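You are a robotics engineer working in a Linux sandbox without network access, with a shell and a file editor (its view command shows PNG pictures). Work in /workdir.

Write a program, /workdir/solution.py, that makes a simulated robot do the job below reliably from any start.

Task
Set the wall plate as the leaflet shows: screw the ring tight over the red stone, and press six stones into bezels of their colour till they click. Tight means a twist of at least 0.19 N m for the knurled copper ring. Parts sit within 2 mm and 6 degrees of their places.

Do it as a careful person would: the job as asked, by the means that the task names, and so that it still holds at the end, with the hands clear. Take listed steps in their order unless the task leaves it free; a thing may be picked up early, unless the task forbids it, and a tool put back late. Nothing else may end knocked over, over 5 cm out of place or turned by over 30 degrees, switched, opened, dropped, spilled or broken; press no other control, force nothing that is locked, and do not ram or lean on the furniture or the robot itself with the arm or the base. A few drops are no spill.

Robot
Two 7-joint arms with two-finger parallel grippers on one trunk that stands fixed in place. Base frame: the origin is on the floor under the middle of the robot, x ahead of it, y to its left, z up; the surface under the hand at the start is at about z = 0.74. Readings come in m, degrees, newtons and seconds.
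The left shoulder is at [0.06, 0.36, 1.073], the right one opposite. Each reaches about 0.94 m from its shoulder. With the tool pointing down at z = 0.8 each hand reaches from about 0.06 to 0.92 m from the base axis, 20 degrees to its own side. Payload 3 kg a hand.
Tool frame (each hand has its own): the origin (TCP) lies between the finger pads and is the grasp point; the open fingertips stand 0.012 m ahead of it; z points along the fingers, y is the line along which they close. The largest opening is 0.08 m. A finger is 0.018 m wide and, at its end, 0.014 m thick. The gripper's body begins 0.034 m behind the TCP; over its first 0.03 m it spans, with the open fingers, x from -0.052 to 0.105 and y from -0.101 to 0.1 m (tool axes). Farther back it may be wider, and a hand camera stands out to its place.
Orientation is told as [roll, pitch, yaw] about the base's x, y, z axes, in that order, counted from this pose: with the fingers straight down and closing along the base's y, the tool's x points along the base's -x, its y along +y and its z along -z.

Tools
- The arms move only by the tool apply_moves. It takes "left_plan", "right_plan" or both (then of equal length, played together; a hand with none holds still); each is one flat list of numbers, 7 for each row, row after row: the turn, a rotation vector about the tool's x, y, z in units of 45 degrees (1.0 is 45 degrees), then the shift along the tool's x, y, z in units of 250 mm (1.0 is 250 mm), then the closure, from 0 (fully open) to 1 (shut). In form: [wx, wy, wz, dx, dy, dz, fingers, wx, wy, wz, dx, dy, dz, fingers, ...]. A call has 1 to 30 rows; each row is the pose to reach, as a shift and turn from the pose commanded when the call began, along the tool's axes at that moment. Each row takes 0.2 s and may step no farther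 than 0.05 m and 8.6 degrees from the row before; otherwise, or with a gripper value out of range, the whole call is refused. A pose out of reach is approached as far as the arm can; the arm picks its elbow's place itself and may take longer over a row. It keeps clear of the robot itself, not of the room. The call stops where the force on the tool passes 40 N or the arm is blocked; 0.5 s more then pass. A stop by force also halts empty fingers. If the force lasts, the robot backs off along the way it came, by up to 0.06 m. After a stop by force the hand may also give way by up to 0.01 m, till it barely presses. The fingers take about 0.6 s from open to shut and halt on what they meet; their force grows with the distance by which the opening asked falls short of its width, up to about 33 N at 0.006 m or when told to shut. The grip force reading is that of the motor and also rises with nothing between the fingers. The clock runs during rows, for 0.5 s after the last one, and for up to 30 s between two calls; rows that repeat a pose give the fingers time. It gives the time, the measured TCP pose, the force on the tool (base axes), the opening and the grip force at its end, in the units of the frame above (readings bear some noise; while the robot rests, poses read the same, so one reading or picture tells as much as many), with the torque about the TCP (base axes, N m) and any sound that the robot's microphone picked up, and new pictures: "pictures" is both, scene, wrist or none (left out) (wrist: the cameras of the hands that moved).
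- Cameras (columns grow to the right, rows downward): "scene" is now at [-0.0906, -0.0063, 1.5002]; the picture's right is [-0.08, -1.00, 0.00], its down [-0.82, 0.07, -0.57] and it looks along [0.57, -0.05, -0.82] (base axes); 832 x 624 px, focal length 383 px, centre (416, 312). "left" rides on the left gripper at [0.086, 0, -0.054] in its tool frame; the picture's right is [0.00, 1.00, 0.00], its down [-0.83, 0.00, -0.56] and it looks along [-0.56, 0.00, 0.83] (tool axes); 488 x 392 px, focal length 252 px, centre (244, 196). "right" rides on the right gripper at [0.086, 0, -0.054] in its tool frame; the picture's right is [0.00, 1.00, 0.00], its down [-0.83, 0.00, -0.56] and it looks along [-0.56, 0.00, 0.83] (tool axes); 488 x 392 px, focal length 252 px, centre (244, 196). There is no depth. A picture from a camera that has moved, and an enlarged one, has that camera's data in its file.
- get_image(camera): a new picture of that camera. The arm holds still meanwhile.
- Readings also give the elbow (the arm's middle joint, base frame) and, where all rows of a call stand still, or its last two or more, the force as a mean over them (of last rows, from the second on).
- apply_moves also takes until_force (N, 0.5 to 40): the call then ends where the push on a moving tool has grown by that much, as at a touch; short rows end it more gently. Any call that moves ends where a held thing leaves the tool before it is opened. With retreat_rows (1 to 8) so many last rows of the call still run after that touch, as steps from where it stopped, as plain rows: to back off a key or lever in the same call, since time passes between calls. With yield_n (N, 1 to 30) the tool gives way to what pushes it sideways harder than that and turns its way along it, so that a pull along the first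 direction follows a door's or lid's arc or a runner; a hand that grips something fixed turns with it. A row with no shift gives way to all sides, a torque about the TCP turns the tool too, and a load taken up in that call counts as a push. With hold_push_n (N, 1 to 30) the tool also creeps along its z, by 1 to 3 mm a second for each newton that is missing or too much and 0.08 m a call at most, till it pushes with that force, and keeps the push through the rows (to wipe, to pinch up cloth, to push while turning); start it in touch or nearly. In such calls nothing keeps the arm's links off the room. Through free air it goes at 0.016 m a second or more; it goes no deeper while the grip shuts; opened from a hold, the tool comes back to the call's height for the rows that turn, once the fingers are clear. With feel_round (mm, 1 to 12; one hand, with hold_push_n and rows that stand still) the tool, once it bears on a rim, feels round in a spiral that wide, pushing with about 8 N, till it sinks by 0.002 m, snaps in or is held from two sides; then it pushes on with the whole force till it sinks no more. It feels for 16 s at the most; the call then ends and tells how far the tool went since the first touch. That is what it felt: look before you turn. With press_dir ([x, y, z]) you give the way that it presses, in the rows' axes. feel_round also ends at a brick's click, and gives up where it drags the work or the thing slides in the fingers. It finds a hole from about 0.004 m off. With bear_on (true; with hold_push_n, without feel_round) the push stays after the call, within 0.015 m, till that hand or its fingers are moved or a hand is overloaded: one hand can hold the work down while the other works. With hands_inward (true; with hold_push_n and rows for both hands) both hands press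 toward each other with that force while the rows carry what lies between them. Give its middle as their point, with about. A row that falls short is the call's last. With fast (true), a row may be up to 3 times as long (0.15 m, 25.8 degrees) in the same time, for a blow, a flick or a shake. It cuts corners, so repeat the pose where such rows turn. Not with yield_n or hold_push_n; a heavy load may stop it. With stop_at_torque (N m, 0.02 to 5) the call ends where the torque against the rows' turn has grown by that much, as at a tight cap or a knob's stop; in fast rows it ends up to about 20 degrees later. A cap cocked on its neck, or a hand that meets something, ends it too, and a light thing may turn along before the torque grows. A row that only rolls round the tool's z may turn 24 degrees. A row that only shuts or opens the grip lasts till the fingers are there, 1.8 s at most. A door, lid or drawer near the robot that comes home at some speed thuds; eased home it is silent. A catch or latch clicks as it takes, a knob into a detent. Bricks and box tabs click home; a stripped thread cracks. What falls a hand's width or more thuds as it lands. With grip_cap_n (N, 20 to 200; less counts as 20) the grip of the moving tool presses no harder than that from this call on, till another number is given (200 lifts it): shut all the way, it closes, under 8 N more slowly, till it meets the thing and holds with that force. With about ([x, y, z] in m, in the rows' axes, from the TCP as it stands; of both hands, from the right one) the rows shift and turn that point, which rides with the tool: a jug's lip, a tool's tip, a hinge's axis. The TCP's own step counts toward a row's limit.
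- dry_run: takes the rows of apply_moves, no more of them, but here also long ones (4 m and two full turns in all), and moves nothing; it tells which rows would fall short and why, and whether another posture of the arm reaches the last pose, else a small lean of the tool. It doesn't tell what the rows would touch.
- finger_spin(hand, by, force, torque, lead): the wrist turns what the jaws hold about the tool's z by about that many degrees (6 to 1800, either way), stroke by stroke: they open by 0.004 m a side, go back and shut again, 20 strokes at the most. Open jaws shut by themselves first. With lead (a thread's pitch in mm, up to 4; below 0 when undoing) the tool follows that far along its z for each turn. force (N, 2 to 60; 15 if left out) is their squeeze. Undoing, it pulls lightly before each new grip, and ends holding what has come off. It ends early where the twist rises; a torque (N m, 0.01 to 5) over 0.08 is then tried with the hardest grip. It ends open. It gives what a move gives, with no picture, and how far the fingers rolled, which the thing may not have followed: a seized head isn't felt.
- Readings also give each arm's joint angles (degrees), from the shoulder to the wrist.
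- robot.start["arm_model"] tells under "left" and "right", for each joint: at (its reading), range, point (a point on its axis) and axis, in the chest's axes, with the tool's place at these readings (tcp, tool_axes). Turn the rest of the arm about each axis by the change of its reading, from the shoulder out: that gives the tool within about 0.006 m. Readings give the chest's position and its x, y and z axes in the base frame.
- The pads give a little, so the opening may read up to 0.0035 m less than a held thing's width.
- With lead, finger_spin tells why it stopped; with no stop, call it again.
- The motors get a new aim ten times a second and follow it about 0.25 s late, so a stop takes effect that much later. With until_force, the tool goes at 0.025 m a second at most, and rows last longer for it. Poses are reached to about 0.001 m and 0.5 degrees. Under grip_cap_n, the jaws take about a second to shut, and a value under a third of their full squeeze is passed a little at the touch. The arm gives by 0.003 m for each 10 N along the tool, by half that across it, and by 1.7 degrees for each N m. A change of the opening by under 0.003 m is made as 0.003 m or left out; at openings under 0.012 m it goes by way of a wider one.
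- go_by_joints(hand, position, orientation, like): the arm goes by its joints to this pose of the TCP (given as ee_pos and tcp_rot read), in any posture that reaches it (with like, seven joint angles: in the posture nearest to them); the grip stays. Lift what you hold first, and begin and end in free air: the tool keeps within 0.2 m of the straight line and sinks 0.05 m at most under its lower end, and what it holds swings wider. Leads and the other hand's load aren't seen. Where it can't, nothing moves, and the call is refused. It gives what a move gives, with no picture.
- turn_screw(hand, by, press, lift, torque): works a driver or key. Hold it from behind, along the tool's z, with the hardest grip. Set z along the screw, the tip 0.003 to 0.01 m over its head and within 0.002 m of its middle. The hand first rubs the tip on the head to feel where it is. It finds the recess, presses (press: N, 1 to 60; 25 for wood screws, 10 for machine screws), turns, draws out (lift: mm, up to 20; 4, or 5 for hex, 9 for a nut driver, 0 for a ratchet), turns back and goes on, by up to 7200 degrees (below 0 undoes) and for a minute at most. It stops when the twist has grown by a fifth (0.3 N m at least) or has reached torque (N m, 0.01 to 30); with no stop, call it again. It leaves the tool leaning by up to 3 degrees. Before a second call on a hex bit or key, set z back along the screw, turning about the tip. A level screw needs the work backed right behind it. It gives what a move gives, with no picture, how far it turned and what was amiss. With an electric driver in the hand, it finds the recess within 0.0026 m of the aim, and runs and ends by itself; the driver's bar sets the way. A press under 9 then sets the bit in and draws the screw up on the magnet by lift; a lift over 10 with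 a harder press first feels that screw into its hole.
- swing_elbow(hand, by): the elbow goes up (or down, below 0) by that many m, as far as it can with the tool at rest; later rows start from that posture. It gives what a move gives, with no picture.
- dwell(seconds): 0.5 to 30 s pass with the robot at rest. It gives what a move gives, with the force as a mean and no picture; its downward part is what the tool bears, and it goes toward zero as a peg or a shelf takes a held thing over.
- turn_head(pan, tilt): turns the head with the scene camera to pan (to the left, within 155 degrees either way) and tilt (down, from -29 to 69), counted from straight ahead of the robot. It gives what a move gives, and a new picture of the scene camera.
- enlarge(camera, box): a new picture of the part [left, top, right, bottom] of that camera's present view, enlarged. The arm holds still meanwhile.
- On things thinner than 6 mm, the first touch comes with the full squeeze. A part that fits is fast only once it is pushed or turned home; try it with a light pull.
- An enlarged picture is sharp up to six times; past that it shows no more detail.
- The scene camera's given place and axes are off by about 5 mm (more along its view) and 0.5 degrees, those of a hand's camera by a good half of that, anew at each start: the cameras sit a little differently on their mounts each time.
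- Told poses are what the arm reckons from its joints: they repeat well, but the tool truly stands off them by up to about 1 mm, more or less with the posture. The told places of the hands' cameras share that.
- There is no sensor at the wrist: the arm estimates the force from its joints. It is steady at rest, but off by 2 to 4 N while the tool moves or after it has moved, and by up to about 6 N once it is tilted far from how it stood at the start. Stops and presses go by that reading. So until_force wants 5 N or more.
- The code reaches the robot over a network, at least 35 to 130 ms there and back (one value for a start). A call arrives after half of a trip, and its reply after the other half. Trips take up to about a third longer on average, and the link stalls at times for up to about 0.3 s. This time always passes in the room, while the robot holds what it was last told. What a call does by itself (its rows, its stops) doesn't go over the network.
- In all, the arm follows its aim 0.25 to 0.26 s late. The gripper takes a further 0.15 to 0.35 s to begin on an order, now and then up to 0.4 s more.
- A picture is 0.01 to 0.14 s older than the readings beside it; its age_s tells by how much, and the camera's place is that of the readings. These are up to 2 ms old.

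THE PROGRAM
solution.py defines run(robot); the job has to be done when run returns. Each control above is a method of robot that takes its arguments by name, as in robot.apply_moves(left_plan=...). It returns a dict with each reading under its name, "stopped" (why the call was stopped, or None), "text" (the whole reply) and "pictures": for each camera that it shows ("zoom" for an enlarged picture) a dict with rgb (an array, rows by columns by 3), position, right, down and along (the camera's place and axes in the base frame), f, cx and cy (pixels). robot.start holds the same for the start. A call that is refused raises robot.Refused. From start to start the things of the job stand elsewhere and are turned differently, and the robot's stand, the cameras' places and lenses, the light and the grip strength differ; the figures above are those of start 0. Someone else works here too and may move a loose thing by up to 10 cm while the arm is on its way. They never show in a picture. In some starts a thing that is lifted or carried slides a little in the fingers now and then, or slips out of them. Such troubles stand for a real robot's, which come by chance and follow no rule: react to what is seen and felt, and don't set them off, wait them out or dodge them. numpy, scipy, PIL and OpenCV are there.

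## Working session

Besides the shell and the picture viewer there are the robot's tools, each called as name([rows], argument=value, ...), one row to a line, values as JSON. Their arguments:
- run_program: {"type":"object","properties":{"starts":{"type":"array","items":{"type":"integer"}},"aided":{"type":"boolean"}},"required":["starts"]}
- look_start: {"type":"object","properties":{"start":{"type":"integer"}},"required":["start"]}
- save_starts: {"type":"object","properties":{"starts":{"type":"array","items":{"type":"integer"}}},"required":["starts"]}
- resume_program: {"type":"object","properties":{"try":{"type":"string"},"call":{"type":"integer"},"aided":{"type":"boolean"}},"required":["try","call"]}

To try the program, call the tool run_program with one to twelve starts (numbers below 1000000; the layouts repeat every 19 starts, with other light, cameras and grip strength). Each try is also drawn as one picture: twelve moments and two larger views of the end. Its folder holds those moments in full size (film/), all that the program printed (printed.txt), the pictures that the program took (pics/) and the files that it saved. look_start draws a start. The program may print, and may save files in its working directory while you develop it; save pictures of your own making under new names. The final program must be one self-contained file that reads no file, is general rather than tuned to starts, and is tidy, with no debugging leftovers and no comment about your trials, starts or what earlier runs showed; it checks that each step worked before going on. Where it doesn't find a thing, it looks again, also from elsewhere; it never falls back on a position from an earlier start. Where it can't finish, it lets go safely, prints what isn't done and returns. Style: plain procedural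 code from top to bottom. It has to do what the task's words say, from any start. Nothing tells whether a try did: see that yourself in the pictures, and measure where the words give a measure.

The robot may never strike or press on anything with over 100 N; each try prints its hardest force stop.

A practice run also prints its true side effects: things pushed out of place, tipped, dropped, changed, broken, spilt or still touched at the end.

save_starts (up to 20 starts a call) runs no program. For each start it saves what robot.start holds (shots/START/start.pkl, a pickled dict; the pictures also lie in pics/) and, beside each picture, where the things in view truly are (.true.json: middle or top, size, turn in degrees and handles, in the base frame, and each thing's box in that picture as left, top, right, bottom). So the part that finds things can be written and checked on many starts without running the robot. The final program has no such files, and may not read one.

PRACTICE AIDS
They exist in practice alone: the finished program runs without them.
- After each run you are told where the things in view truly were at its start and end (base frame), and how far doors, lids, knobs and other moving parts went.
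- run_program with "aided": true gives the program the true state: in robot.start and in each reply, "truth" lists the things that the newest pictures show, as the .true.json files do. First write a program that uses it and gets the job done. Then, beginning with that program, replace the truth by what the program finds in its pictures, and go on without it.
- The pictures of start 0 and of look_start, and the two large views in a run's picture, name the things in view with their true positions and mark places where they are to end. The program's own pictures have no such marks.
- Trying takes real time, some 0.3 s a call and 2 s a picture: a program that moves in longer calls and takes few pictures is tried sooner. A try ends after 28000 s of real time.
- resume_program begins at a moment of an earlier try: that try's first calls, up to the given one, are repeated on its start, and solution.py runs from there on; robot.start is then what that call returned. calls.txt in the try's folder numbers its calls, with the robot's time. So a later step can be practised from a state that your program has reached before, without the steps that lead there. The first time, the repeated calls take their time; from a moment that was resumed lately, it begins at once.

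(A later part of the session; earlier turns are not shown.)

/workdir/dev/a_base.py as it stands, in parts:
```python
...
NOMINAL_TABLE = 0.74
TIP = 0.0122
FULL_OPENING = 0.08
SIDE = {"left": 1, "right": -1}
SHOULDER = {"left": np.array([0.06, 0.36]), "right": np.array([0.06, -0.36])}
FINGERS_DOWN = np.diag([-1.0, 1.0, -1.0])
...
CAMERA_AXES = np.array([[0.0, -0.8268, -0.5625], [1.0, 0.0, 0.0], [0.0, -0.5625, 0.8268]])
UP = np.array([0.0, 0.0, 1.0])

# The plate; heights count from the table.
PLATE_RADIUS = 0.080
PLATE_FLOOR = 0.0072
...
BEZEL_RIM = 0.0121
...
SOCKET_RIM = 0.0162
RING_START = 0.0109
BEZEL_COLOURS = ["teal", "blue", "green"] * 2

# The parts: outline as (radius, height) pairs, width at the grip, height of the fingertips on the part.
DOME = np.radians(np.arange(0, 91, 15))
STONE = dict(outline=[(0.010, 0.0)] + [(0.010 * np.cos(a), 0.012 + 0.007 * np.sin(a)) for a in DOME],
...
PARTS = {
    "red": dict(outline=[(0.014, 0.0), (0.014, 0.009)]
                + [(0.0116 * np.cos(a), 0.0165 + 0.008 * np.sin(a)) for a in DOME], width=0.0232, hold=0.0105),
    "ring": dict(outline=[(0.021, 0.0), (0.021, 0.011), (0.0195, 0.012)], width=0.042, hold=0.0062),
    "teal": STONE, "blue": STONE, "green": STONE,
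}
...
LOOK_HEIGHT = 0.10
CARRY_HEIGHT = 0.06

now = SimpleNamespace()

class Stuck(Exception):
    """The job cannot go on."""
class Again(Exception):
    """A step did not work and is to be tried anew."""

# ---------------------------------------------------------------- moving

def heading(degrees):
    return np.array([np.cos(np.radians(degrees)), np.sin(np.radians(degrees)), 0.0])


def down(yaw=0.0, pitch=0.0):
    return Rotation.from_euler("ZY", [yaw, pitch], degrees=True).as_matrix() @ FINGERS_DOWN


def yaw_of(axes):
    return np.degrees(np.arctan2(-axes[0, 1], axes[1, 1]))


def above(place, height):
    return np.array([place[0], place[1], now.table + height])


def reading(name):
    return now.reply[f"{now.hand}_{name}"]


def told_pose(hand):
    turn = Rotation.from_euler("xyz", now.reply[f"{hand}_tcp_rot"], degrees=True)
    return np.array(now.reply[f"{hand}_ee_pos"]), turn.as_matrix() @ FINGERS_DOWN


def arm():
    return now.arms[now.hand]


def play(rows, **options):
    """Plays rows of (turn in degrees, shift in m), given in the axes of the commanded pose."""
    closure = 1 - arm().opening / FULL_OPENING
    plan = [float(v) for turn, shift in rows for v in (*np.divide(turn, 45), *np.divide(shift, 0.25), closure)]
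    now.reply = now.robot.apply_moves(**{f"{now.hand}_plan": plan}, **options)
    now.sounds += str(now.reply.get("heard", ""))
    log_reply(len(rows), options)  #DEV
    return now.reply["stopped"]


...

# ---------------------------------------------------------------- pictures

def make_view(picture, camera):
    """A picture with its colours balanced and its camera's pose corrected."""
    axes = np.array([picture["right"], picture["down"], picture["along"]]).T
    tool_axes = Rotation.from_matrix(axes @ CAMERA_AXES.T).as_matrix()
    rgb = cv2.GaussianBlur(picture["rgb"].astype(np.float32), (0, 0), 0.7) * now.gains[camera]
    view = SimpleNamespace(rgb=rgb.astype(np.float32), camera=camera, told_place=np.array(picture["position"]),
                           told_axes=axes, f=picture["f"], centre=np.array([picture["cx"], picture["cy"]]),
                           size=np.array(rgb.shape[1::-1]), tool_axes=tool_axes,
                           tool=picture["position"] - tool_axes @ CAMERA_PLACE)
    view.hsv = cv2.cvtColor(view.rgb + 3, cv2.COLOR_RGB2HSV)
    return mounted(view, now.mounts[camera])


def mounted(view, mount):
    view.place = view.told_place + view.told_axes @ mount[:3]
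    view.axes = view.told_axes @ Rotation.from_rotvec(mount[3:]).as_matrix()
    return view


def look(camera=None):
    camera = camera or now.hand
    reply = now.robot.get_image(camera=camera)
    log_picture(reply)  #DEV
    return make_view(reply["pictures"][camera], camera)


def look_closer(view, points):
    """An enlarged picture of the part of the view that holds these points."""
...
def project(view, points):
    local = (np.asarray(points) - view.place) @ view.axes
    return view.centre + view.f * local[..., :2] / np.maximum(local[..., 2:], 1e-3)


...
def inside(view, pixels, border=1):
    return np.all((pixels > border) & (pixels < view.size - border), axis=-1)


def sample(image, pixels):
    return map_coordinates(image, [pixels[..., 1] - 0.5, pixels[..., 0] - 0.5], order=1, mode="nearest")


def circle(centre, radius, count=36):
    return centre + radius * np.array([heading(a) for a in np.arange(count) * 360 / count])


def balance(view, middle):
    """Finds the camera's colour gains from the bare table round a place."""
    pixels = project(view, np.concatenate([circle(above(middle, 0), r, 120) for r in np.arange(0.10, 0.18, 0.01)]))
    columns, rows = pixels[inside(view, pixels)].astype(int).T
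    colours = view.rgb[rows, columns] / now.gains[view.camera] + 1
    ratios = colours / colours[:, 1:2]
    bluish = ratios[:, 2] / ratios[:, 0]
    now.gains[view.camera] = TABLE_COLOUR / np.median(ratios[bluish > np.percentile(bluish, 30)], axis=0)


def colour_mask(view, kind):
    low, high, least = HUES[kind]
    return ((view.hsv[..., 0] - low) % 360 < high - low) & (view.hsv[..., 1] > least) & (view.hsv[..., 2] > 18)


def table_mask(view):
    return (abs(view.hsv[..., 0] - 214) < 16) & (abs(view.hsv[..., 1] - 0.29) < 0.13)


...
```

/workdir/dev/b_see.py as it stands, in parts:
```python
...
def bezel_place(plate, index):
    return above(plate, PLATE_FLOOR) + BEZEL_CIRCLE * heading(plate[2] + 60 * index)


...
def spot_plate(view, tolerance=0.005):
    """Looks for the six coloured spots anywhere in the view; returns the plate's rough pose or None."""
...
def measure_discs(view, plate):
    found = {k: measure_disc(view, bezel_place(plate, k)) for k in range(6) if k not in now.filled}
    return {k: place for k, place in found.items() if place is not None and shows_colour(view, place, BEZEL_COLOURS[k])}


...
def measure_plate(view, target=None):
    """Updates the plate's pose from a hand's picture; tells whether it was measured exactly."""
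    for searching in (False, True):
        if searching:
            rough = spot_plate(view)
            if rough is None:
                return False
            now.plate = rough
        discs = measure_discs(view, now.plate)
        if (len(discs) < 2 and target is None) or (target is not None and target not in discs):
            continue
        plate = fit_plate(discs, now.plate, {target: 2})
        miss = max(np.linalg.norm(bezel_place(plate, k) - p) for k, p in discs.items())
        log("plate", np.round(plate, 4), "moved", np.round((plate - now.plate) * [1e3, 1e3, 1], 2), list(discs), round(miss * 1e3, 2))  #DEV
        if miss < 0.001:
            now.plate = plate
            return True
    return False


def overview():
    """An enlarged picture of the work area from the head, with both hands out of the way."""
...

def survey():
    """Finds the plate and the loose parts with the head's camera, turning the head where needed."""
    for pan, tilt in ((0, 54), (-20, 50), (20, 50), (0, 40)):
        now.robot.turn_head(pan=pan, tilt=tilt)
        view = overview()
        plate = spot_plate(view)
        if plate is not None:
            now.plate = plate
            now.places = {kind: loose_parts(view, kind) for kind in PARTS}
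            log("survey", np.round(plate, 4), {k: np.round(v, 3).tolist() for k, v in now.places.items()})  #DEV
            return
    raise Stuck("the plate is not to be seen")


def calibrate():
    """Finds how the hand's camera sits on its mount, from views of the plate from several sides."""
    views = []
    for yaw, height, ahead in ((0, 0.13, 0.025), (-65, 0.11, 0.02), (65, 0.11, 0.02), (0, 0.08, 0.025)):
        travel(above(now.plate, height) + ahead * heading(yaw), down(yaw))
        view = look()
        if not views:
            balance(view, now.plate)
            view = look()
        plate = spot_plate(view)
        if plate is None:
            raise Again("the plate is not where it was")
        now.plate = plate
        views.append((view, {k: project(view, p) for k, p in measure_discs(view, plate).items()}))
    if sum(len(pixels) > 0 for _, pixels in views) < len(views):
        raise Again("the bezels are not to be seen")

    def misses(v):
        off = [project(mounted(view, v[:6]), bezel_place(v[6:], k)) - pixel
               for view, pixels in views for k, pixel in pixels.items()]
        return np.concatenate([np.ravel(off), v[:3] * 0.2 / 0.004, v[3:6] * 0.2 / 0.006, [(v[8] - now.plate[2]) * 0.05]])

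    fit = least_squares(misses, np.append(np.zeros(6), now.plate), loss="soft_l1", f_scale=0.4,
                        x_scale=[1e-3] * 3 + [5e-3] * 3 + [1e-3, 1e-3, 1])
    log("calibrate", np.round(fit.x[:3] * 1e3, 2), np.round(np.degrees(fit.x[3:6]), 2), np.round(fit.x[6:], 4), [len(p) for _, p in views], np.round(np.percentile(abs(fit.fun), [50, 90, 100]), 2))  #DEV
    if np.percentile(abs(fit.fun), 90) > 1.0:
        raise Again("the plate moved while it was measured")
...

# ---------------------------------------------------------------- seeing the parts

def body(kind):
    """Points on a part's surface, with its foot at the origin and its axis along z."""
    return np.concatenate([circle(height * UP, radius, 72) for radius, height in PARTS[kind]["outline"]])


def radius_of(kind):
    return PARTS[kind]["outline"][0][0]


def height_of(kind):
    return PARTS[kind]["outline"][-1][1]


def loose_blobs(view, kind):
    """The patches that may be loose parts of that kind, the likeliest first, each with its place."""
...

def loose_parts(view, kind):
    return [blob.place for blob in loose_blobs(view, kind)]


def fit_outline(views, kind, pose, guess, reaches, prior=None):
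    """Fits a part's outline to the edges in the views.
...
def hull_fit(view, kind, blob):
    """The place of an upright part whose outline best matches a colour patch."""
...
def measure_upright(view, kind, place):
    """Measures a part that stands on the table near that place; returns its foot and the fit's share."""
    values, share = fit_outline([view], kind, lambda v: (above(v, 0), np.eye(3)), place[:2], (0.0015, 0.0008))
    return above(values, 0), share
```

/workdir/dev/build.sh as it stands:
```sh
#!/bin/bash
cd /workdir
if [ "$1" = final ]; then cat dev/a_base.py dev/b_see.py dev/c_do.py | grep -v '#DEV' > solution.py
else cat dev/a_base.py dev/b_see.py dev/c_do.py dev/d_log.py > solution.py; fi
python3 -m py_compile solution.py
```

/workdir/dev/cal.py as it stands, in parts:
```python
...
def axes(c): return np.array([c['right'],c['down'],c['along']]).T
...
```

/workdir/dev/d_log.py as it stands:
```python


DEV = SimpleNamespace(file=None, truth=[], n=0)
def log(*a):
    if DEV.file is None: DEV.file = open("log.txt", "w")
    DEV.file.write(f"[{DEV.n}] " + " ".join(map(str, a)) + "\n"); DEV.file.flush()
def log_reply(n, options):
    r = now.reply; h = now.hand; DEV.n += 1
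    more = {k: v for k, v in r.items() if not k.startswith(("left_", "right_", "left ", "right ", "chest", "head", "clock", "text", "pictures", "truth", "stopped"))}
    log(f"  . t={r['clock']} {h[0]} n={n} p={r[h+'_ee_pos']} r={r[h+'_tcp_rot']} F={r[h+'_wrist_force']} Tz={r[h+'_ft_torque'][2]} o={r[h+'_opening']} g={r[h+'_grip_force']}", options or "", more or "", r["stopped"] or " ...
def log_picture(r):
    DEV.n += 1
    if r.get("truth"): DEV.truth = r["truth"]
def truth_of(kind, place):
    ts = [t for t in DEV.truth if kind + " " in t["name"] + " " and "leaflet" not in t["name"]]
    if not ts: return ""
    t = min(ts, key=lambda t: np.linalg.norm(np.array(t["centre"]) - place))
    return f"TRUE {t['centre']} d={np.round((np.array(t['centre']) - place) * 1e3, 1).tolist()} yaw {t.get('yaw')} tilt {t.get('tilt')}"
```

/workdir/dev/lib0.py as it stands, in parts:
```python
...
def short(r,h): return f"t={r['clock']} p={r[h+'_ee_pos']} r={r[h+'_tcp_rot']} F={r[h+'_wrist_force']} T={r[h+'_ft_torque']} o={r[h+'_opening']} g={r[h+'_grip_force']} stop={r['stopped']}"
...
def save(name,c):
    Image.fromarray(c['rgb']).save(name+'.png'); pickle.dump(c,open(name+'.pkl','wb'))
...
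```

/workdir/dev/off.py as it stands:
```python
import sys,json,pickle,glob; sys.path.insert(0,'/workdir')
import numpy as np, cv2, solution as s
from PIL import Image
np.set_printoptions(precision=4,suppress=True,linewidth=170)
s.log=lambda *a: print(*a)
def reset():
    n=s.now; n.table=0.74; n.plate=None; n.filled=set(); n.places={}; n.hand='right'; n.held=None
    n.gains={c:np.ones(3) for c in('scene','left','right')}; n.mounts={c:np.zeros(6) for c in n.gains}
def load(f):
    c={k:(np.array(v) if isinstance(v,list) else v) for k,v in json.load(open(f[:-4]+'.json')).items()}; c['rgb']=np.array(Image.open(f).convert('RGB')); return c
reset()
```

```bash
cd /workdir; cp -r dev dev_old; python3 - <<'E'
import re
a=open('dev/a_base.py').read()
i=a.index('# ---------------------------------------------------------------- moving'); j=a.index('# ---------------------------------------------------------------- pictures')
new='''# ---------------------------------------------------------------- moving

def heading(degrees):
    return np.array([np.cos(np.radians(degrees)), np.sin(np.radians(degrees)), 0.0])


def down(yaw=0.0, pitch=0.0):
    return Rotation.from_euler("ZY", [yaw, pitch], degrees=True).as_matrix() @ FINGERS_DOWN


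def above(place, height):
    return np.array([place[0], place[1], now.table + height])


def apart(first, second):
    return np.hypot(first[0] - second[0], first[1] - second[1])


def reading(name):
    return np.array(now.reply[f"{now.hand}_{name}"])


def arm():
    return now.arms[now.hand]


def play(rows, **options):
    """Plays rows of (turn in degrees, shift in m), given in the axes of the commanded pose."""
    closure = 1 - arm().opening / FULL_OPENING
    plan = [float(v) for turn, shift in rows for v in (*np.divide(turn, 45), *np.divide(shift, 0.25), closure)]
    now.reply = now.robot.apply_moves(**{f"{now.hand}_plan": plan}, **options)
    now.sounds += str(now.reply.get("heard", ""))
    log_reply(len(rows), options)  #DEV
    return now.reply["stopped"]


def go(place, yaw=None, pitch=0.0, step=0.045, **options):
    """Moves the TCP in a straight line; returns why it stopped short, or None."""
    start, way = arm().place, place - arm().place
    angles = Rotation.from_matrix(arm().axes @ FINGERS_DOWN).as_euler("ZYX", degrees=True)[:2]
    turn = np.zeros(2) if yaw is None else [yaw, pitch] - angles
    count = int(max(1, np.ceil(np.linalg.norm(way) / step), np.ceil(np.linalg.norm(turn) / 7.8)))
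    poses = [(start + way * k / count, down(*(angles + turn * k / count))) for k in [*range(1, count + 1), count]]
    for first in range(0, len(poses), 22):
        batch = poses[first:first + 22]
        rows = [(Rotation.from_matrix(arm().axes.T @ a).as_rotvec(degrees=True), arm().axes.T @ (p - arm().place))
                for p, a in batch]
        stopped = play(rows, **options)
        if stopped:
            arm().place = reading("ee_pos")
            arm().axes = Rotation.from_euler("xyz", reading("tcp_rot"), degrees=True).as_matrix() @ FINGERS_DOWN
            return stopped
        arm().place, arm().axes = batch[-1]
    return None


def roll(degrees, step, **options):
    """Turns the hand clockwise about its own axis; returns how far it went and why it stopped short."""
    before = reading("tcp_rot")[2]
    count = int(np.ceil(abs(degrees) / step))
    stopped = play([([0, 0, degrees * k / count], STILL) for k in range(1, count + 1)], **options)
    return before - reading("tcp_rot")[2], stopped


def push(force, **options):
    play([(STILL, STILL)] * 5, hold_push_n=force, **options)


def fingers(opening):
    arm().opening = min(opening, FULL_OPENING)
    play([(STILL, STILL)] * 2)


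def draw_back(distance):
    play([(STILL, [0, 0, -distance])] * 2)


def take_bearings():
    """Takes the hand's pose from a picture, as a push or a stop leaves the commanded pose unknown."""
    view = look()
    arm().place, arm().axes = view.tool, view.tool_axes
    return view


def rise(height):
    """Goes straight up to at least that height."""
    if arm().place[2] < now.table + height - 0.001:
        go(above(arm().place, height), step=0.03)


def travel(place, yaw, pitch=0.0, step=0.045):
    """Goes through free air: up first, then across, then down."""
    rise(min(place[2] - now.table, LOOK_HEIGHT))
    stopped = None
    if arm().place[2] > place[2] + 0.03 and apart(arm().place, place) > 0.08:
        stopped = go(above(place, arm().place[2] - now.table), yaw, pitch, step)
    if stopped or go(place, yaw, pitch, step) or np.linalg.norm(reading("ee_pos") - place) > 0.006:
        raise Again("the hand did not get where it was sent")


def park():
    """Takes the working hand up and out to its own side."""
    home = above([0.32, 0.56 * SIDE[now.hand]], 0.31)
    if np.linalg.norm(arm().place - home) > 0.01:
        rise(0.16)
        go(np.array([min(arm().place[0], 0.48), arm().place[1], max(arm().place[2], now.table + 0.24)]), 0)
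        go(home, 0)


'''
a=a[:i]+new+a[j:]
a=a.replace('UP = np.array([0.0, 0.0, 1.0])\n','UP = np.array([0.0, 0.0, 1.0])\nSTILL = np.zeros(3)\n')
a=a.replace('''view = SimpleNamespace(rgb=rgb.astype(np.float32), camera=camera, told_place''','''view = SimpleNamespace(rgb=rgb.astype(np.float32), picture=picture, camera=camera, told_place''')
a=a.replace('''    """Finds the camera's colour gains from the bare table round a place."""''','''    """Finds the camera's colour gains from the bare table round a place; returns the view balanced by them."""''')
a=a.replace('''np.median(ratios[bluish > np.percentile(bluish, 30)], axis=0)
''','''np.median(ratios[bluish > np.percentile(bluish, 30)], axis=0)
    return make_view(view.picture, view.camera)
''')
a=a.replace('CARRY_HEIGHT = 0.06\n','CARRY_HEIGHT = 0.06\nSEARCH_HEIGHT = 0.20\n')
open('dev/a_base.py','w').write(a)

b=open('dev/b_see.py').read()
i=b.index('def survey():'); j=b.index('# ---------------------------------------------------------------- seeing the parts')
new='''def survey():
    """Finds the plate, the loose parts and the large things with the head's camera, turning the head where needed."""
    park()
    for pan, tilt in ((0, 54), (-20, 50), (20, 50), (0, 40)):
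        now.robot.turn_head(pan=pan, tilt=tilt)
        view = overview()
        plate = spot_plate(view)
        if plate is not None:
            now.plate = plate
            now.places = {kind: [blob.place for blob in loose_blobs(view, kind)] for kind in PARTS}
            now.overview, now.clutter = view, clutter(view)
            log("survey", np.round(plate, 4).tolist(), {k: np.round(v, 3).tolist() for k, v in now.places.items()})  #DEV
            return
    raise Stuck("the plate is not to be seen")


def clutter(view):
    """Marks in a view whatever is neither the table, the plate nor a small part."""
    busy = (~table_mask(view)).astype(np.uint8)
    cv2.fillConvexPoly(busy, project(view, circle(above(now.plate, 0.004), PLATE_RADIUS + 0.01)).astype(np.int32), 0)
    size = int(0.025 * view.f / np.linalg.norm(above(now.plate, 0) - view.place))
    return cv2.morphologyEx(busy, cv2.MORPH_OPEN, np.ones((size, size), np.uint8)).astype(np.float32)


def find_plate():
    """Finds the plate roughly, from high over its last place or else with the head's camera."""
    travel(above(now.plate, SEARCH_HEIGHT) - [0.03, 0, 0], 0)
    plate = spot_plate(look() if arm().calibrated else balance(look(), now.plate))
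    log("find plate", plate)  #DEV
    if plate is None:
        survey()
    else:
        now.plate = plate


def calibrate():
    """Finds how the hand's camera sits on its mount, from views of the plate from several sides."""
    find_plate()
    views = []
    for yaw, height, ahead in ((0, 0.13, 0.025), (-65, 0.11, 0.02), (0, 0.08, 0.025), (65, 0.11, 0.02)):
        travel(above(now.plate, height) + ahead * heading(yaw), yaw)
        view = look() if views else balance(look(), now.plate)
        plate = spot_plate(view)
        if plate is None or apart(plate, now.plate) > 0.025:
            raise Again("the plate is not where it was")
        now.plate = plate
        views.append((view, {k: project(view, p) for k, p in measure_discs(view, plate).items()}))
    if not all(pixels for _, pixels in views):
        raise Again("the bezels are not to be seen")

    def misses(v):
        off = [project(mounted(view, v[:6]), bezel_place(v[6:], k)) - pixel
               for view, pixels in views for k, pixel in pixels.items()]
        return np.concatenate([np.ravel(off), v[:3] * 0.2 / 0.004, v[3:6] * 0.2 / 0.006, [(v[8] - now.plate[2]) * 0.05]])

    fit = least_squares(misses, np.append(np.zeros(6), now.plate), loss="soft_l1", f_scale=0.4,
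                        x_scale=[1e-3] * 3 + [5e-3] * 3 + [1e-3, 1e-3, 1])
    log("calibrate", np.round(fit.x[:3] * 1e3, 2), np.round(np.degrees(fit.x[3:6]), 2), np.round(fit.x[6:], 4).tolist(), [len(p) for _, p in views], np.round(np.percentile(abs(fit.fun), [50, 90, 100]), 2))  #DEV
    if np.percentile(abs(fit.fun), 90) > 1.2:
        raise Again("the plate moved while it was measured")
    now.mounts[now.hand], now.plate, arm().calibrated = fit.x[:6], fit.x[6:], True


def seat_of(target):
    """The middle of that bezel's floor, or of the socket's if there is no target."""
    return above(now.plate, PLATE_FLOOR) if target is None else bezel_place(now.plate, target)


def go_over(target, yaw, offset=STILL):
    """Brings a point of the tool over a seat and measures the plate from there."""
    for _ in range(5):
        aim = seat_of(target)
        travel(above(aim - down(yaw) @ offset, CARRY_HEIGHT), yaw, step=0.03)
        check_held()
        if not measure_plate(look(), target):
            find_plate()
        elif apart(seat_of(target), aim) < 0.01:
            return
    raise Again("the plate could not be measured")


def feel_table():
    """Finds the table's height by a touch on the empty socket, and shifts the camera's mount to match."""
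    arm().opening = 0.0
    go_over(None, 0)
    go(above(now.plate, SOCKET_RIM + TIP + 0.008))
    touched = go(above(now.plate, SOCKET_RIM + TIP - 0.008), step=0.0015, until_force=6)
    view = take_bearings()
    rise(CARRY_HEIGHT)
    change = view.tool[2] - TIP - SOCKET_RIM - now.table
    if not touched or not measure_plate(view):
        raise Again("the socket was not felt")
    now.table, now.table_felt = now.table + change, True
    now.mounts[now.hand][:3] += view.told_axes.T @ (change * UP)
    log("table", now.table)  #DEV


'''
b=b[:i]+new+b[j:]
b=b.replace('''def loose_parts(view, kind):
    return [blob.place for blob in loose_blobs(view, kind)]


''','')
b=b.replace('log("plate", np.round(plate, 4),','log("plate", np.round(plate, 4).tolist(),')
open('dev/b_see.py','w').write(b)
E
cat > dev/c_do.py <<'E'

# ---------------------------------------------------------------- picking up and setting down

def use(hand):
    """Makes that hand the working one, with the other parked and its own camera calibrated."""
    if hand != now.hand:
        park()
        now.hand = hand
    if not arm().calibrated:
        calibrate()
    if not now.table_felt:
        feel_table()


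def best_hand(place):
    return "right" if 0.225 < apart(place, SHOULDER["right"]) < 0.76 else "left"


def sight(kind):
    """Brings the camera over a loose part of that kind; returns the view and the part's foot."""
    for _ in range(5):
        if not now.places[kind]:
            survey()
        if not now.places[kind]:
            break
        use(best_hand(now.places[kind][0]))
        if not now.places[kind]:
            continue
        place = now.places[kind].pop(0)
        arm().opening = PARTS[kind]["width"] + 0.02
        travel(above(place, LOOK_HEIGHT) + [0.02, 0, 0], 0)
        view = look()
        found = sorted(loose_blobs(view, kind), key=lambda b: apart(b.place, place))
        if not found:
            continue
        blob = found[0]
        now.places[kind] = [blob.place] + [p for p in now.places[kind] if apart(p, blob.place) > 0.02]
        if apart(blob.place, place) < 0.02:
            rough = hull_fit(view, kind, blob)
            close = look_closer(view, circle(blob.place, radius_of(kind) + 0.012))
            foot, share = measure_upright(close, kind, rough)
            log("sight", kind, np.round(foot, 4), "rough", np.round((rough - foot[:2]) * 1e3, 2), round(share, 2), truth_of(kind, foot))  #DEV
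            return view, foot
    raise Again(f"the {kind} part was not found")


def grip_yaw(view, kind, foot):
    """The turn of the hand at which the open fingers and the gripper's body have the most room."""
    busy = (~table_mask(view)).astype(np.uint8)
    own = cv2.convexHull(project(view, foot + body(kind) * 1.15).astype(np.int32))
    busy = cv2.fillConvexPoly(busy, own, 0).astype(np.float32)
    inner = radius_of(kind) + 0.003
    finger_room = np.array([[x, side * y, z] for x in np.linspace(-0.013, 0.013, 7) for side in (-1, 1)
                            for y in np.linspace(inner, inner + 0.026, 9) for z in (0.006, 0.014)])
    body_room = np.array([[x, y, 0.05] for x in (-0.04, 0, 0.04) for y in (-0.11, -0.08, 0.08, 0.11)]
                         + [[x, y, 0.06] for x in (-0.11, -0.08, 0.06) for y in (-0.03, 0.03)])

    def cost(yaw):
        turn = Rotation.from_euler("z", yaw, degrees=True).as_matrix()
        points = foot + finger_room @ turn.T
        on_plate = np.linalg.norm(points[:, :2] - now.plate[:2], axis=1) < PLATE_RADIUS
        crowded = sample(now.clutter, project(now.overview, foot + body_room @ turn.T))
        return sample(busy, project(view, points)).mean() + on_plate.mean() + 0.4 * crowded.mean() + abs(yaw) / 1200

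    return min(range(-90, 91, 10), key=cost)


def holding(kind):
    return abs(reading("opening") - PARTS[kind]["width"] + 0.0015) < 0.003


def check_held():
    if now.held and reading("opening") < 0.012:
        kind, now.held = now.held, None
        now.places[kind].insert(0, reading("ee_pos"))
        raise Again(f"the {kind} part slipped out")


def pick(kind):
    """Picks up a loose part and notes how it sits between the fingers."""
    view, foot = sight(kind)
    yaw = grip_yaw(view, kind, foot)
    arm().opening = 2 * radius_of(kind) + 0.012
    travel(above(foot, 0.048), yaw)
    view = look()
    found = [b for b in loose_blobs(view, kind) if apart(b.place, foot) < 0.01]
    log("hover", yaw, found and np.round((hull_fit(view, kind, found[0]) - foot[:2]) * 1e3, 2))  #DEV
    if not found or apart(hull_fit(view, kind, found[0]), foot) > 0.002:
        raise Again(f"the {kind} part has moved")
    if go(above(foot, TIP + PARTS[kind]["hold"]), step=0.005, until_force=8):
        raise Again("the fingers met something")
    fingers(0.0)
    if not holding(kind):
        raise Again(f"the {kind} part was missed")
    now.held = kind
    now.places[kind].pop(0)
    now.grip = SimpleNamespace(view=view, origin=foot, yaw=yaw, offset=np.array([0, 0, TIP + PARTS[kind]["hold"]]))
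    close = look_at_held()
    now.grip.offset = close.tool_axes.T @ (foot - close.tool) * [1, 0, 1]
    now.grip.seen = measure_held(close)
    rise(CARRY_HEIGHT)
    log("lifted", np.round(now.grip.offset * 1e3, 2), np.round(measure_held(look_at_held()) - now.grip.seen, 4))  #DEV
    check_held()


def look_at_held():
    view, reach = now.grip.view, radius_of(now.held) + 0.008
    return look_closer(view, view.tool + np.array([[-reach, -reach, 0.02], [reach, reach, 0.02]]) @ view.tool_axes.T
                       - [0, 0, -0.008])


def measure_held(close):
    """How far the held part seems to lie from where it was gripped, across the tool."""
    def pose(v):
        return close.tool + close.tool_axes @ (now.grip.offset + [v[0], v[1], 0]), close.tool_axes @ FINGERS_DOWN

    values, share = fit_outline([close], now.held, pose, [0, 0], (0.003, 0.0015, 0.0008))
    log("in hand", np.round(values * 1e3, 2), round(share, 2), truth_of(now.held, pose([0, 0])[0]), "opening", reading("opening"))  #DEV
    return np.append(values, share)


def let_go():
    """Opens the fingers a little and draws the hand straight up; returns the view from there."""
    fingers(reading("opening") + 0.009)
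    now.held = None
    draw_back(0.04)
    return take_bearings()


def set_down():
    """Stands the held part on a free spot of the table, near where it came from."""
    kind, origin, yaw = now.held, now.grip.origin, now.grip.yaw
    travel(above(origin, CARRY_HEIGHT), yaw, step=0.03)
    check_held()
    view = look()
    table = table_mask(view).astype(np.float32)
    room = np.concatenate([circle(STILL, r) for r in np.arange(0.004, radius_of(kind) + 0.022, 0.004)])
    spots = [origin + [x, y, 0] for x in np.arange(-0.05, 0.051, 0.01) for y in np.arange(-0.08, 0.081, 0.01)]
    spot = max(spots, key=lambda s: np.mean(sample(table, project(view, s + room)) * inside(view, project(view, s + room)))
               - apart(s, origin))
    travel(above(spot, CARRY_HEIGHT), yaw, step=0.03)
    go(above(spot, TIP + 0.003), step=0.004, until_force=6)
    let_go()
    now.places[kind].insert(0, spot)


# ---------------------------------------------------------------- setting the parts

def foot_height():
    return reading("ee_pos")[2] - now.grip.offset[2] - now.table


def lower_into(target, yaw, rim, rest, force):
    """Carries the held part to its seat and lowers it over the rim there, feeling for the way in where it must."""
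    offset = now.grip.offset
    go_over(target, yaw, offset)
    aim = above(seat_of(target), rim + 0.004) - down(yaw) @ offset
    if go(aim, yaw, step=0.01, until_force=10):
        raise Again("the part met something")
    check_held()
    close = look_at_held()
    slid = measure_held(close) - now.grip.seen
    if abs(slid[0]) > 0.0008 or slid[2] < -0.3:
        raise Again(f"the {now.held} part slid between the fingers")
    miss = (seat_of(target) - close.tool - close.tool_axes @ offset) * [1, 1, 0]
    if np.linalg.norm(miss) > 0.0004:
        aim = aim + 0.8 * miss
    go(aim - (rim + 0.007 - rest) * UP, step=0.0015, until_force=6)
    log("lowered", np.round(miss * 1e3, 2), "foot", round(foot_height() * 1e3, 1))  #DEV
    check_held()
    if foot_height() > rest + 0.002:
        push(8)
    if foot_height() > rest + 0.002:
        push(force, feel_round=4)
    log("eased in: foot", round(foot_height() * 1e3, 1))  #DEV
    if foot_height() > rest + 0.002:
        draw_back(0.03)
        take_bearings()
        raise Again(f"the {now.held} part did not go in")


def stands_at(view, kind, foot):
    """Tells whether the top of a part of that kind is seen where it would be with its foot at that place."""
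    pixels = project(view, circle(foot + (height_of(kind) - 0.004) * UP, 0.005, 12))
    return sample(colour_mask(view, kind).astype(np.float32), pixels).mean() > 0.4


def set_red():
    pick("red")
    lower_into(None, 0, SOCKET_RIM, PLATE_FLOOR, 12)
    if not stands_at(let_go(), "red", seat_of(None)):
        raise Again("the red stone is not in the socket")


def put_ring():
    pick("ring")
    lower_into(None, 0, SOCKET_RIM + 0.006, RING_START, 10)
    fingers(RING_OPENING)
    now.held = None
    draw_back(0.008)


def grasp_ring(yaw, turned):
    """Turns the open hand back and takes a new grip on the ring, which has gone on by that many degrees."""
    roll(reading("tcp_rot")[2] - yaw, 23)
    before = now.plate
    if not measure_plate(take_bearings()) or apart(before, now.plate) > 0.003:
        go_over(None, yaw)
    foot = max(RING_START - turned / 360 * THREAD_PITCH, PLATE_FLOOR)
    if go(above(now.plate, foot + 0.0066 + TIP), yaw, step=0.005, until_force=8):
        raise Again("the fingers met something beside the ring")
    fingers(0.0)
    log("stroke", round(turned), reading("opening"), truth_of("ring", above(now.plate, 0)), truth_of("engraved", above(now.plate, 0)))  #DEV
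    if not holding("ring"):
        raise Again("the ring was missed")


def twist():
    return reading("ft_torque")[2]


def tighten(loose):
    """Goes on in small steps while the twist stands over that of the loose ring; tells whether it got tight."""
    twists = []
    for _ in range(9):
        now.turned += roll(2, 2, hold_push_n=12)[0]
        twists.append(twist() - loose)
        log("tighten", round(now.turned), np.round(twists, 2), "loose", loose, reading("ee_pos")[2])  #DEV
        if len(twists) >= 3 and np.mean(twists[-3:]) > TIGHT + 0.06:
            roll(3, 3, hold_push_n=12)
            return True
        if len(twists) >= 3 and np.mean(twists[-3:]) < 0.08:
            break
    return False


def screw_ring():
    start = 80 - 20 * SIDE[now.hand]
    for _ in range(12):
        grasp_ring(start, now.turned)
        tight = False
        for _ in range(8):
            room = reading("tcp_rot")[2] - (start - 160)
            if room < 8 or tight:
                break
            near = now.turned > 600
            turned, stopped = roll(min(room, 40) if near else room, 4 if near else 12, hold_push_n=8,
                                   stop_at_torque=0.25 if near else 0.4)
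            now.turned += turned
            loose = np.median(now.twists or [0.1])
            if stopped or twist() > loose + 0.2:
                tight = tighten(loose)
            if not tight:
                now.twists.append(twist())
        if tight:
            let_go()
            log("tight", round(now.turned), truth_of("ring", above(now.plate, 0)), truth_of("engraved", above(now.plate, 0)))  #DEV
            return
        fingers(RING_OPENING)
        draw_back(0.007)
    raise Stuck("the ring did not get tight")


def place_yaw(target):
    """The turn nearest to straight at which the fingers stand clear of the ring."""
    radial = now.plate[2] + 60 * target
    return min((y for y in range(-60, 61, 5) if abs(np.cos(np.radians(y + 90 - radial))) < 0.6), key=abs)


def set_stone(target):
    kind = BEZEL_COLOURS[target]
    pick(kind)
    now.sounds = ""
    lower_into(target, place_yaw(target), BEZEL_RIM, PLATE_FLOOR + 0.001, 24)
    for force in (24, 30):
        if "snap" not in now.sounds:
            push(force)
    log("pressed", now.sounds, round(foot_height() * 1e3, 1))  #DEV
    view = let_go()
    if not stands_at(view, kind, seat_of(target)):
        raise Again(f"the {kind} stone is not in its bezel")
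    now.filled.add(target)
    if "snap" not in now.sounds:
        arm().opening = 0.0
        go(above(seat_of(target), PLATE_FLOOR + height_of(kind) + TIP + 0.015))
        go(above(seat_of(target), PLATE_FLOOR + height_of(kind) + TIP - 0.003), step=0.002, until_force=6)
        push(30)
        draw_back(0.04)
        take_bearings()
    if "snap" not in now.sounds:
        print(f"No click was heard from a {kind} stone.")


# ---------------------------------------------------------------- the job

def clear_hand():
    """Leaves the working hand empty and over everything on the table."""
    check_held()
    if now.held:
        set_down()
    elif reading("ee_pos")[2] < now.table + 0.04:
        let_go()


def persist(step, *arguments):
    for attempt in range(10):
        try:
            if attempt:
                clear_hand()
            return step(*arguments)
        except (Again, now.robot.Refused) as trouble:
            print(f"Trying again: {trouble}.")
            log("AGAIN", trouble)  #DEV
    raise Stuck("it failed again and again")


def begin(robot):
    now.robot, now.reply, now.sounds = robot, robot.start, ""
    now.table, now.table_felt = NOMINAL_TABLE, False
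    now.plate, now.places, now.filled, now.held = None, {}, set(), None
    now.turned, now.twists = 0.0, []
    now.gains = {camera: np.ones(3) for camera in ("scene", "left", "right")}
    now.mounts = {camera: np.zeros(6) for camera in ("scene", "left", "right")}
    now.arms = {}
    for hand in SIDE:
        view = make_view(robot.start["pictures"][hand], hand)
        now.arms[hand] = SimpleNamespace(place=view.tool, axes=view.tool_axes, opening=FULL_OPENING, calibrated=False)


def run(robot):
    begin(robot)
    now.hand = "left"
    park()
    now.hand = "right"
    try:
        survey()
        persist(set_red)
        persist(put_ring)
        persist(screw_ring)
        for target in (0, 3, 1, 4, 2, 5):
            persist(set_stone, target)
        print("Done.")
    except Stuck as trouble:
        print(f"Not done: {trouble}.")
        persist(clear_hand)
    park()
E
python3 - <<'E'
a=open('/workdir/dev/a_base.py').read()
a=a.replace('RING_START = 0.0109\n','RING_START = 0.0109\nTHREAD_PITCH = 0.0012\nTIGHT = 0.19\nRING_OPENING = 0.049\n')
open('/workdir/dev/a_base.py','w').write(a)
c=open('/workdir/dev/c_do.py').read()
c=c.replace('''    return look_closer(view, view.tool + np.array([[-reach, -reach, 0.02], [reach, reach, 0.02]]) @ view.tool_axes.T
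                       - [0, 0, -0.008])''','''    corners = np.array([[x, y, z] for x in (-reach, reach) for y in (-reach, reach) for z in (0.004, 0.02)])
    return look_closer(view, view.tool + corners @ view.tool_axes.T)''')
open('/workdir/dev/c_do.py','w').write(c)
d=open('/workdir/dev/d_log.py').read()
d=d.replace('''    r = now.reply; h = now.hand; DEV.n += 1
''','''    r = now.reply; h = now.hand; DEV.n += 1
    if DEV.n > 900: raise SystemExit("call budget")
''')
d=d.replace('''r["stopped"] or "")''','''(r["stopped"] or "")[:75])''')
open('/workdir/dev/d_log.py','w').write(d)
E
dev/build.sh; python3 -m pyflakes solution.py 2>&1 | head; cat > dev/t.py <<'E'
from off import *
import glob
v=s.make_view(load('runs/011_start2/pics/008_zoom.png'),'scene')
f=s.make_view(load('runs/011_start2/pics/007_scene.png'),'scene'); s.balance(f,[0.47,-0.04])
v=s.make_view(load('runs/011_start2/pics/008_zoom.png'),'scene')
s.now.plate=s.spot_plate(v); print(s.now.plate)
c=s.clutter(v)
im=v.picture['rgb'].copy(); im[c>0.5,0]=255
Image.fromarray(im).save('v/t.png')
E
python3 dev/t.py
```

```text
python3.13: No module named pyflakes
[   0.4534    0.0067 -271.5662]
```

View /workdir/v/t.png

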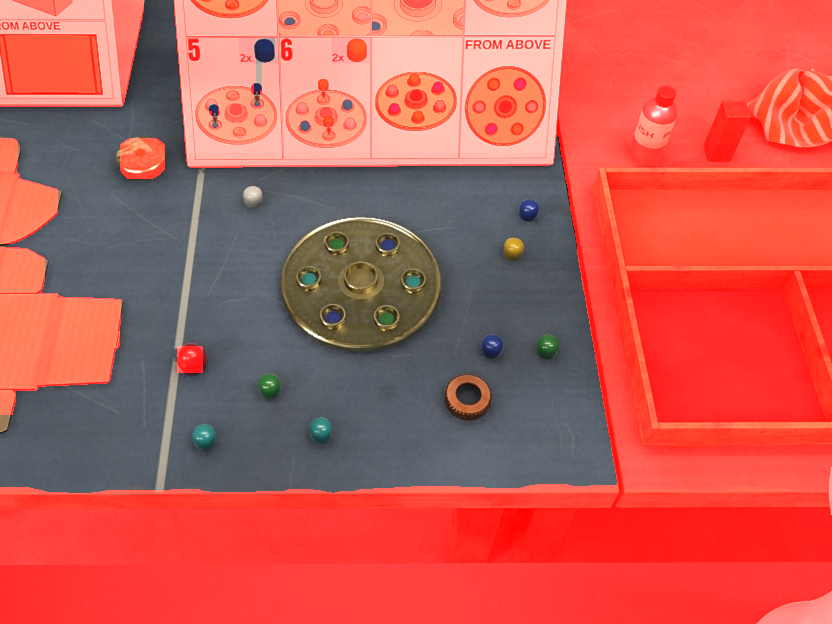

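run_program(starts=[1,2,3], aided=true)

```text
start 1: the program ran to its end; ended at 305 s after 256 calls; force stops 1, the hardest at 40 N; side effects: none; picture: runs/012_start1/film.png
truly, at the start (base frame, m): engraved wall plate middle [0.553, -0.078, 0.748], turned -87.0 degrees; large red stone middle [0.424, -0.082, 0.752], turned 101.0 degrees; teal stone middle [0.483, 0.117, 0.749], turned 152.0 degrees; blue stone middle [0.555, 0.042, 0.749], turned 33.0 degrees; green stone middle [0.42, 0.041, 0.749], turned -139.0 degrees; teal stone middle [0.397, 0.114, 0.749], turned 7.0 degrees; blue stone middle [0.401, -0.035, 0.749], turned -157.0 degrees; green stone middle [0.611, -0.241, 0.749], turned 99.0 degrees; knurled copper ring middle [0.378, -0.177, 0.746], turned 98.0 degrees; polish flask middle [0.675, -0.367, 0.787], turned -90.0 degrees; round brass pill case middle [0.66, 0.19, 0.749], turned -90.0 degrees; rouge stick middle [0.675, -0.447, 0.775], turned -90.0 degrees; white stone middle [0.605, 0.065, 0.749], turned -90.0 degrees; yellow stone middle [0.535, -0.205, 0.749], turned -90.0 degrees; wall plate leaflet middle [0.795, -0.055, 0.873], turned -91.0 degrees; brown mailer right lid wing middle [0.592, 0.301, 0.741], turned to 0.0 degrees (shut 90.0, open 0.0)
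truly, at the end (base frame, m): engraved wall plate middle [0.554, -0.079, 0.748], turned -87.0 degrees; large red stone middle [0.553, -0.079, 0.759], turned 101.0 degrees; teal stone middle [0.551, -0.027, 0.756], turned 107.0 degrees; blue stone middle [0.507, -0.055, 0.756], turned 33.0 degrees; green stone middle [0.597, -0.051, 0.756], turned -136.0 degrees; teal stone middle [0.556, -0.131, 0.756], turned -38.0 degrees; blue stone middle [0.6, -0.103, 0.756], turned -157.0 degrees; green stone middle [0.51, -0.107, 0.756], turned 39.0 degrees; knurled copper ring middle [0.554, -0.079, 0.753], turned 150.0 degrees; brown mailer left front ear middle [0.349, 0.498, 0.741], turned to -0.0 degrees (shut 90.0, open 0.0); brown mailer left inner wall middle [0.43, 0.576, 0.741], turned to -0.0 degrees (shut 90.0, open 0.0); brown mailer left wall top middle [0.43, 0.543, 0.741], turned to -0.0 degrees (shut 90.0, open 0.0); brown mailer left outer wall middle [0.43, 0.509, 0.741], turned to -0.0 degrees (shut 90.0, open 0.0); polishing caddy middle [0.47, -0.497, 0.758], turned -90.0 degrees; brown mailer front wall middle [0.348, 0.395, 0.741], turned to 0.0 degrees (shut 90.0, open 0.0); brown mailer middle [0.43, 0.395, 0.741], turned -90.0 degrees
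truly, parts that move: brown mailer right lid wing turns from 90 (shut) to 0 (open) degrees: 0 at the start, 0 to 0 on the way, 0 at the end; brown mailer right inner wall turns from 90 (shut) to 0 (open) degrees: -0 at the start, -0 to -0 on the way, -0 at the end; brown mailer right wall top turns from 90 (shut) to 0 (open) degrees: -0 at the start, -0 to -0 on the way, -0 at the end; brown mailer right outer wall turns from 90 (shut) to 0 (open) degrees: -0 at the start, -0 to -0 on the way, -0 at the end; brown mailer right back ear turns from 90 (shut) to 0 (open) degrees: 0 at the start, 0 to 0 on the way, 0 at the end; brown mailer left front ear turns from 90 (shut) to 0 (open) degrees: -0 at the start, -0 to -0 on the way, -0 at the end; brown mailer left inner wall turns from 90 (shut) to 0 (open) degrees: -0 at the start, -0 to -0 on the way, -0 at the end; brown mailer left wall top turns from 90 (shut) to 0 (open) degrees: -0 at the start, -0 to -0 on the way, -0 at the end
Trying again: the green part has moved.
Done.

start 2: the program ran to its end; ended at 326 s after 256 calls; force stops 1, the hardest at 40 N; side effects: none; picture: runs/012_start2/film.png
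truly, at the start (base frame, m): engraved wall plate middle [0.447, 0.001, 0.748], turned -92.0 degrees; large red stone middle [0.355, 0.159, 0.752], turned 134.0 degrees; teal stone middle [0.275, 0.14, 0.749], turned 30.0 degrees; blue stone middle [0.369, -0.123, 0.749], turned 26.0 degrees; green stone middle [0.326, 0.085, 0.749], turned 143.0 degrees; teal stone middle [0.281, 0.037, 0.749], turned -176.0 degrees; blue stone middle [0.537, -0.176, 0.749], turned -114.0 degrees; green stone middle [0.368, -0.176, 0.749], turned -45.0 degrees; knurled copper ring middle [0.316, -0.097, 0.746], turned -7.0 degrees; white stone middle [0.555, 0.115, 0.749], turned -90.0 degrees; round brass pill case middle [0.61, 0.24, 0.749], turned -90.0 degrees; wall plate leaflet middle [0.7, -0.01, 0.873], turned -89.0 degrees; polish flask middle [0.625, -0.317, 0.787], turned -90.0 degrees; brown mailer right inner wall middle [0.38, 0.264, 0.741], turned to -0.0 degrees (shut 90.0, open 0.0); brown mailer right back ear middle [0.46, 0.343, 0.741], turned to 0.0 degrees (shut 90.0, open 0.0); brown mailer right lid wing middle [0.542, 0.351, 0.741], turned to 0.0 degrees (shut 90.0, open 0.0)
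truly, at the end (base frame, m): engraved wall plate middle [0.447, 0.001, 0.748], turned -92.0 degrees; large red stone middle [0.447, 0.001, 0.759], turned 143.0 degrees; teal stone middle [0.448, 0.053, 0.756], turned 55.0 degrees; blue stone middle [0.403, 0.029, 0.756], turned 96.0 degrees; green stone middle [0.401, -0.023, 0.756], turned 133.0 degrees; teal stone middle [0.445, -0.051, 0.756], turned 130.0 degrees; blue stone middle [0.491, -0.026, 0.756], turned -124.0 degrees; green stone middle [0.493, 0.026, 0.756], turned -35.0 degrees; knurled copper ring middle [0.447, 0.001, 0.753], turned 29.0 degrees; brown mailer left front ear middle [0.299, 0.548, 0.741], turned to -0.0 degrees (shut 90.0, open 0.0); brown mailer left outer wall middle [0.38, 0.559, 0.741], turned to -0.0 degrees (shut 90.0, open 0.0); brown mailer left wall top middle [0.38, 0.593, 0.741], turned to -0.0 degrees (shut 90.0, open 0.0); brown mailer left inner wall middle [0.38, 0.626, 0.741], turned to -0.0 degrees (shut 90.0, open 0.0); polishing caddy middle [0.42, -0.447, 0.758], turned -90.0 degrees; brown mailer front wall middle [0.298, 0.445, 0.741], turned to 0.0 degrees (shut 90.0, open 0.0); brown mailer middle [0.38, 0.445, 0.741], turned -90.0 degrees
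truly, parts that move: brown mailer right inner wall turns from 90 (shut) to 0 (open) degrees: -0 at the start, -0 to -0 on the way, -0 at the end; brown mailer right back ear turns from 90 (shut) to 0 (open) degrees: 0 at the start, 0 to 0 on the way, 0 at the end; brown mailer right lid wing turns from 90 (shut) to 0 (open) degrees: 0 at the start, 0 to 0 on the way, 0 at the end; brown mailer right wall top turns from 90 (shut) to 0 (open) degrees: -0 at the start, -0 to -0 on the way, -0 at the end; brown mailer left front ear turns from 90 (shut) to 0 (open) degrees: -0 at the start, -0 to -0 on the way, -0 at the end; brown mailer left outer wall turns from 90 (shut) to 0 (open) degrees: -0 at the start, -0 to -0 on the way, -0 at the end; brown mailer left wall top turns from 90 (shut) to 0 (open) degrees: -0 at the start, -0 to -0 on the way, -0 at the end; brown mailer left inner wall turns from 90 (shut) to 0 (open) degrees: -0 at the start, -0 to -0 on the way, -0 at the end
Done.

start 3: the program ran to its end; ended at 335 s after 259 calls; force stops 0; side effects: none; picture: runs/012_start3/film.png
truly, at the start (base frame, m): engraved wall plate middle [0.485, -0.02, 0.748], turned -90.0 degrees; large red stone middle [0.362, 0.122, 0.752], turned 83.0 degrees; teal stone middle [0.339, 0.075, 0.749], turned -38.0 degrees; blue stone middle [0.532, -0.178, 0.749], turned -70.0 degrees; green stone middle [0.38, 0.047, 0.749], turned 1.0 degrees; teal stone middle [0.559, -0.131, 0.749], turned 1.0 degrees; blue stone middle [0.283, -0.05, 0.749], turned 93.0 degrees; green stone middle [0.411, -0.128, 0.749], turned -13.0 degrees; knurled copper ring middle [0.32, -0.11, 0.746], turned 75.0 degrees; yellow stone middle [0.485, -0.155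, 0.749], turned -90.0 degrees; polish flask middle [0.625, -0.317, 0.787], turned -90.0 degrees; rouge stick middle [0.625, -0.397, 0.775], turned -90.0 degrees; round brass pill case middle [0.61, 0.24, 0.749], turned -90.0 degrees; wall plate leaflet middle [0.736, -0.015, 0.873], turned -92.0 degrees; brown mailer right back ear middle [0.46, 0.343, 0.741], turned to 0.0 degrees (shut 90.0, open 0.0); white stone middle [0.555, 0.115, 0.749], turned -90.0 degrees
truly, at the end (base frame, m): engraved wall plate middle [0.484, -0.02, 0.748], turned -90.0 degrees; large red stone middle [0.484, -0.02, 0.759], turned 23.0 degrees; teal stone middle [0.484, -0.072, 0.756], turned -93.0 degrees; blue stone middle [0.439, 0.006, 0.756], turned -70.0 degrees; green stone middle [0.529, 0.006, 0.756], turned 1.0 degrees; teal stone middle [0.484, 0.032, 0.756], turned -64.0 degrees; blue stone middle [0.529, -0.046, 0.756], turned 93.0 degrees; green stone middle [0.439, -0.046, 0.756], turned 26.0 degrees; knurled copper ring middle [0.484, -0.02, 0.753], turned 74.0 degrees; brown mailer left front ear middle [0.299, 0.548, 0.741], turned to -0.0 degrees (shut 90.0, open 0.0); brown mailer left outer wall middle [0.38, 0.559, 0.741], turned to -0.0 degrees (shut 90.0, open 0.0); brown mailer left wall top middle [0.38, 0.593, 0.741], turned to -0.0 degrees (shut 90.0, open 0.0); polishing caddy middle [0.42, -0.447, 0.758], turned -90.0 degrees; brown mailer left inner wall middle [0.38, 0.626, 0.741], turned to -0.0 degrees (shut 90.0, open 0.0); brown mailer front wall middle [0.298, 0.445, 0.741], turned to 0.0 degrees (shut 90.0, open 0.0); brown mailer middle [0.38, 0.445, 0.741], turned -90.0 degrees
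truly, parts that move: brown mailer right back ear turns from 90 (shut) to 0 (open) degrees: 0 at the start, 0 to 0 on the way, 0 at the end; brown mailer right inner wall turns from 90 (shut) to 0 (open) degrees: -0 at the start, -0 to -0 on the way, -0 at the end; brown mailer left front ear turns from 90 (shut) to 0 (open) degrees: -0 at the start, -0 to -0 on the way, -0 at the end; brown mailer left outer wall turns from 90 (shut) to 0 (open) degrees: -0 at the start, -0 to -0 on the way, -0 at the end; brown mailer left wall top turns from 90 (shut) to 0 (open) degrees: -0 at the start, -0 to -0 on the way, -0 at the end; brown mailer left inner wall turns from 90 (shut) to 0 (open) degrees: -0 at the start, -0 to -0 on the way, -0 at the end; brown mailer front wall turns from 90 (shut) to 0 (open) degrees: 0 at the start, 0 to 0 on the way, 0 at the end; brown mailer right wall top turns from 90 (shut) to 0 (open) degrees: -0 at the start, -0 to -0 on the way, -0 at the end
Done.
```

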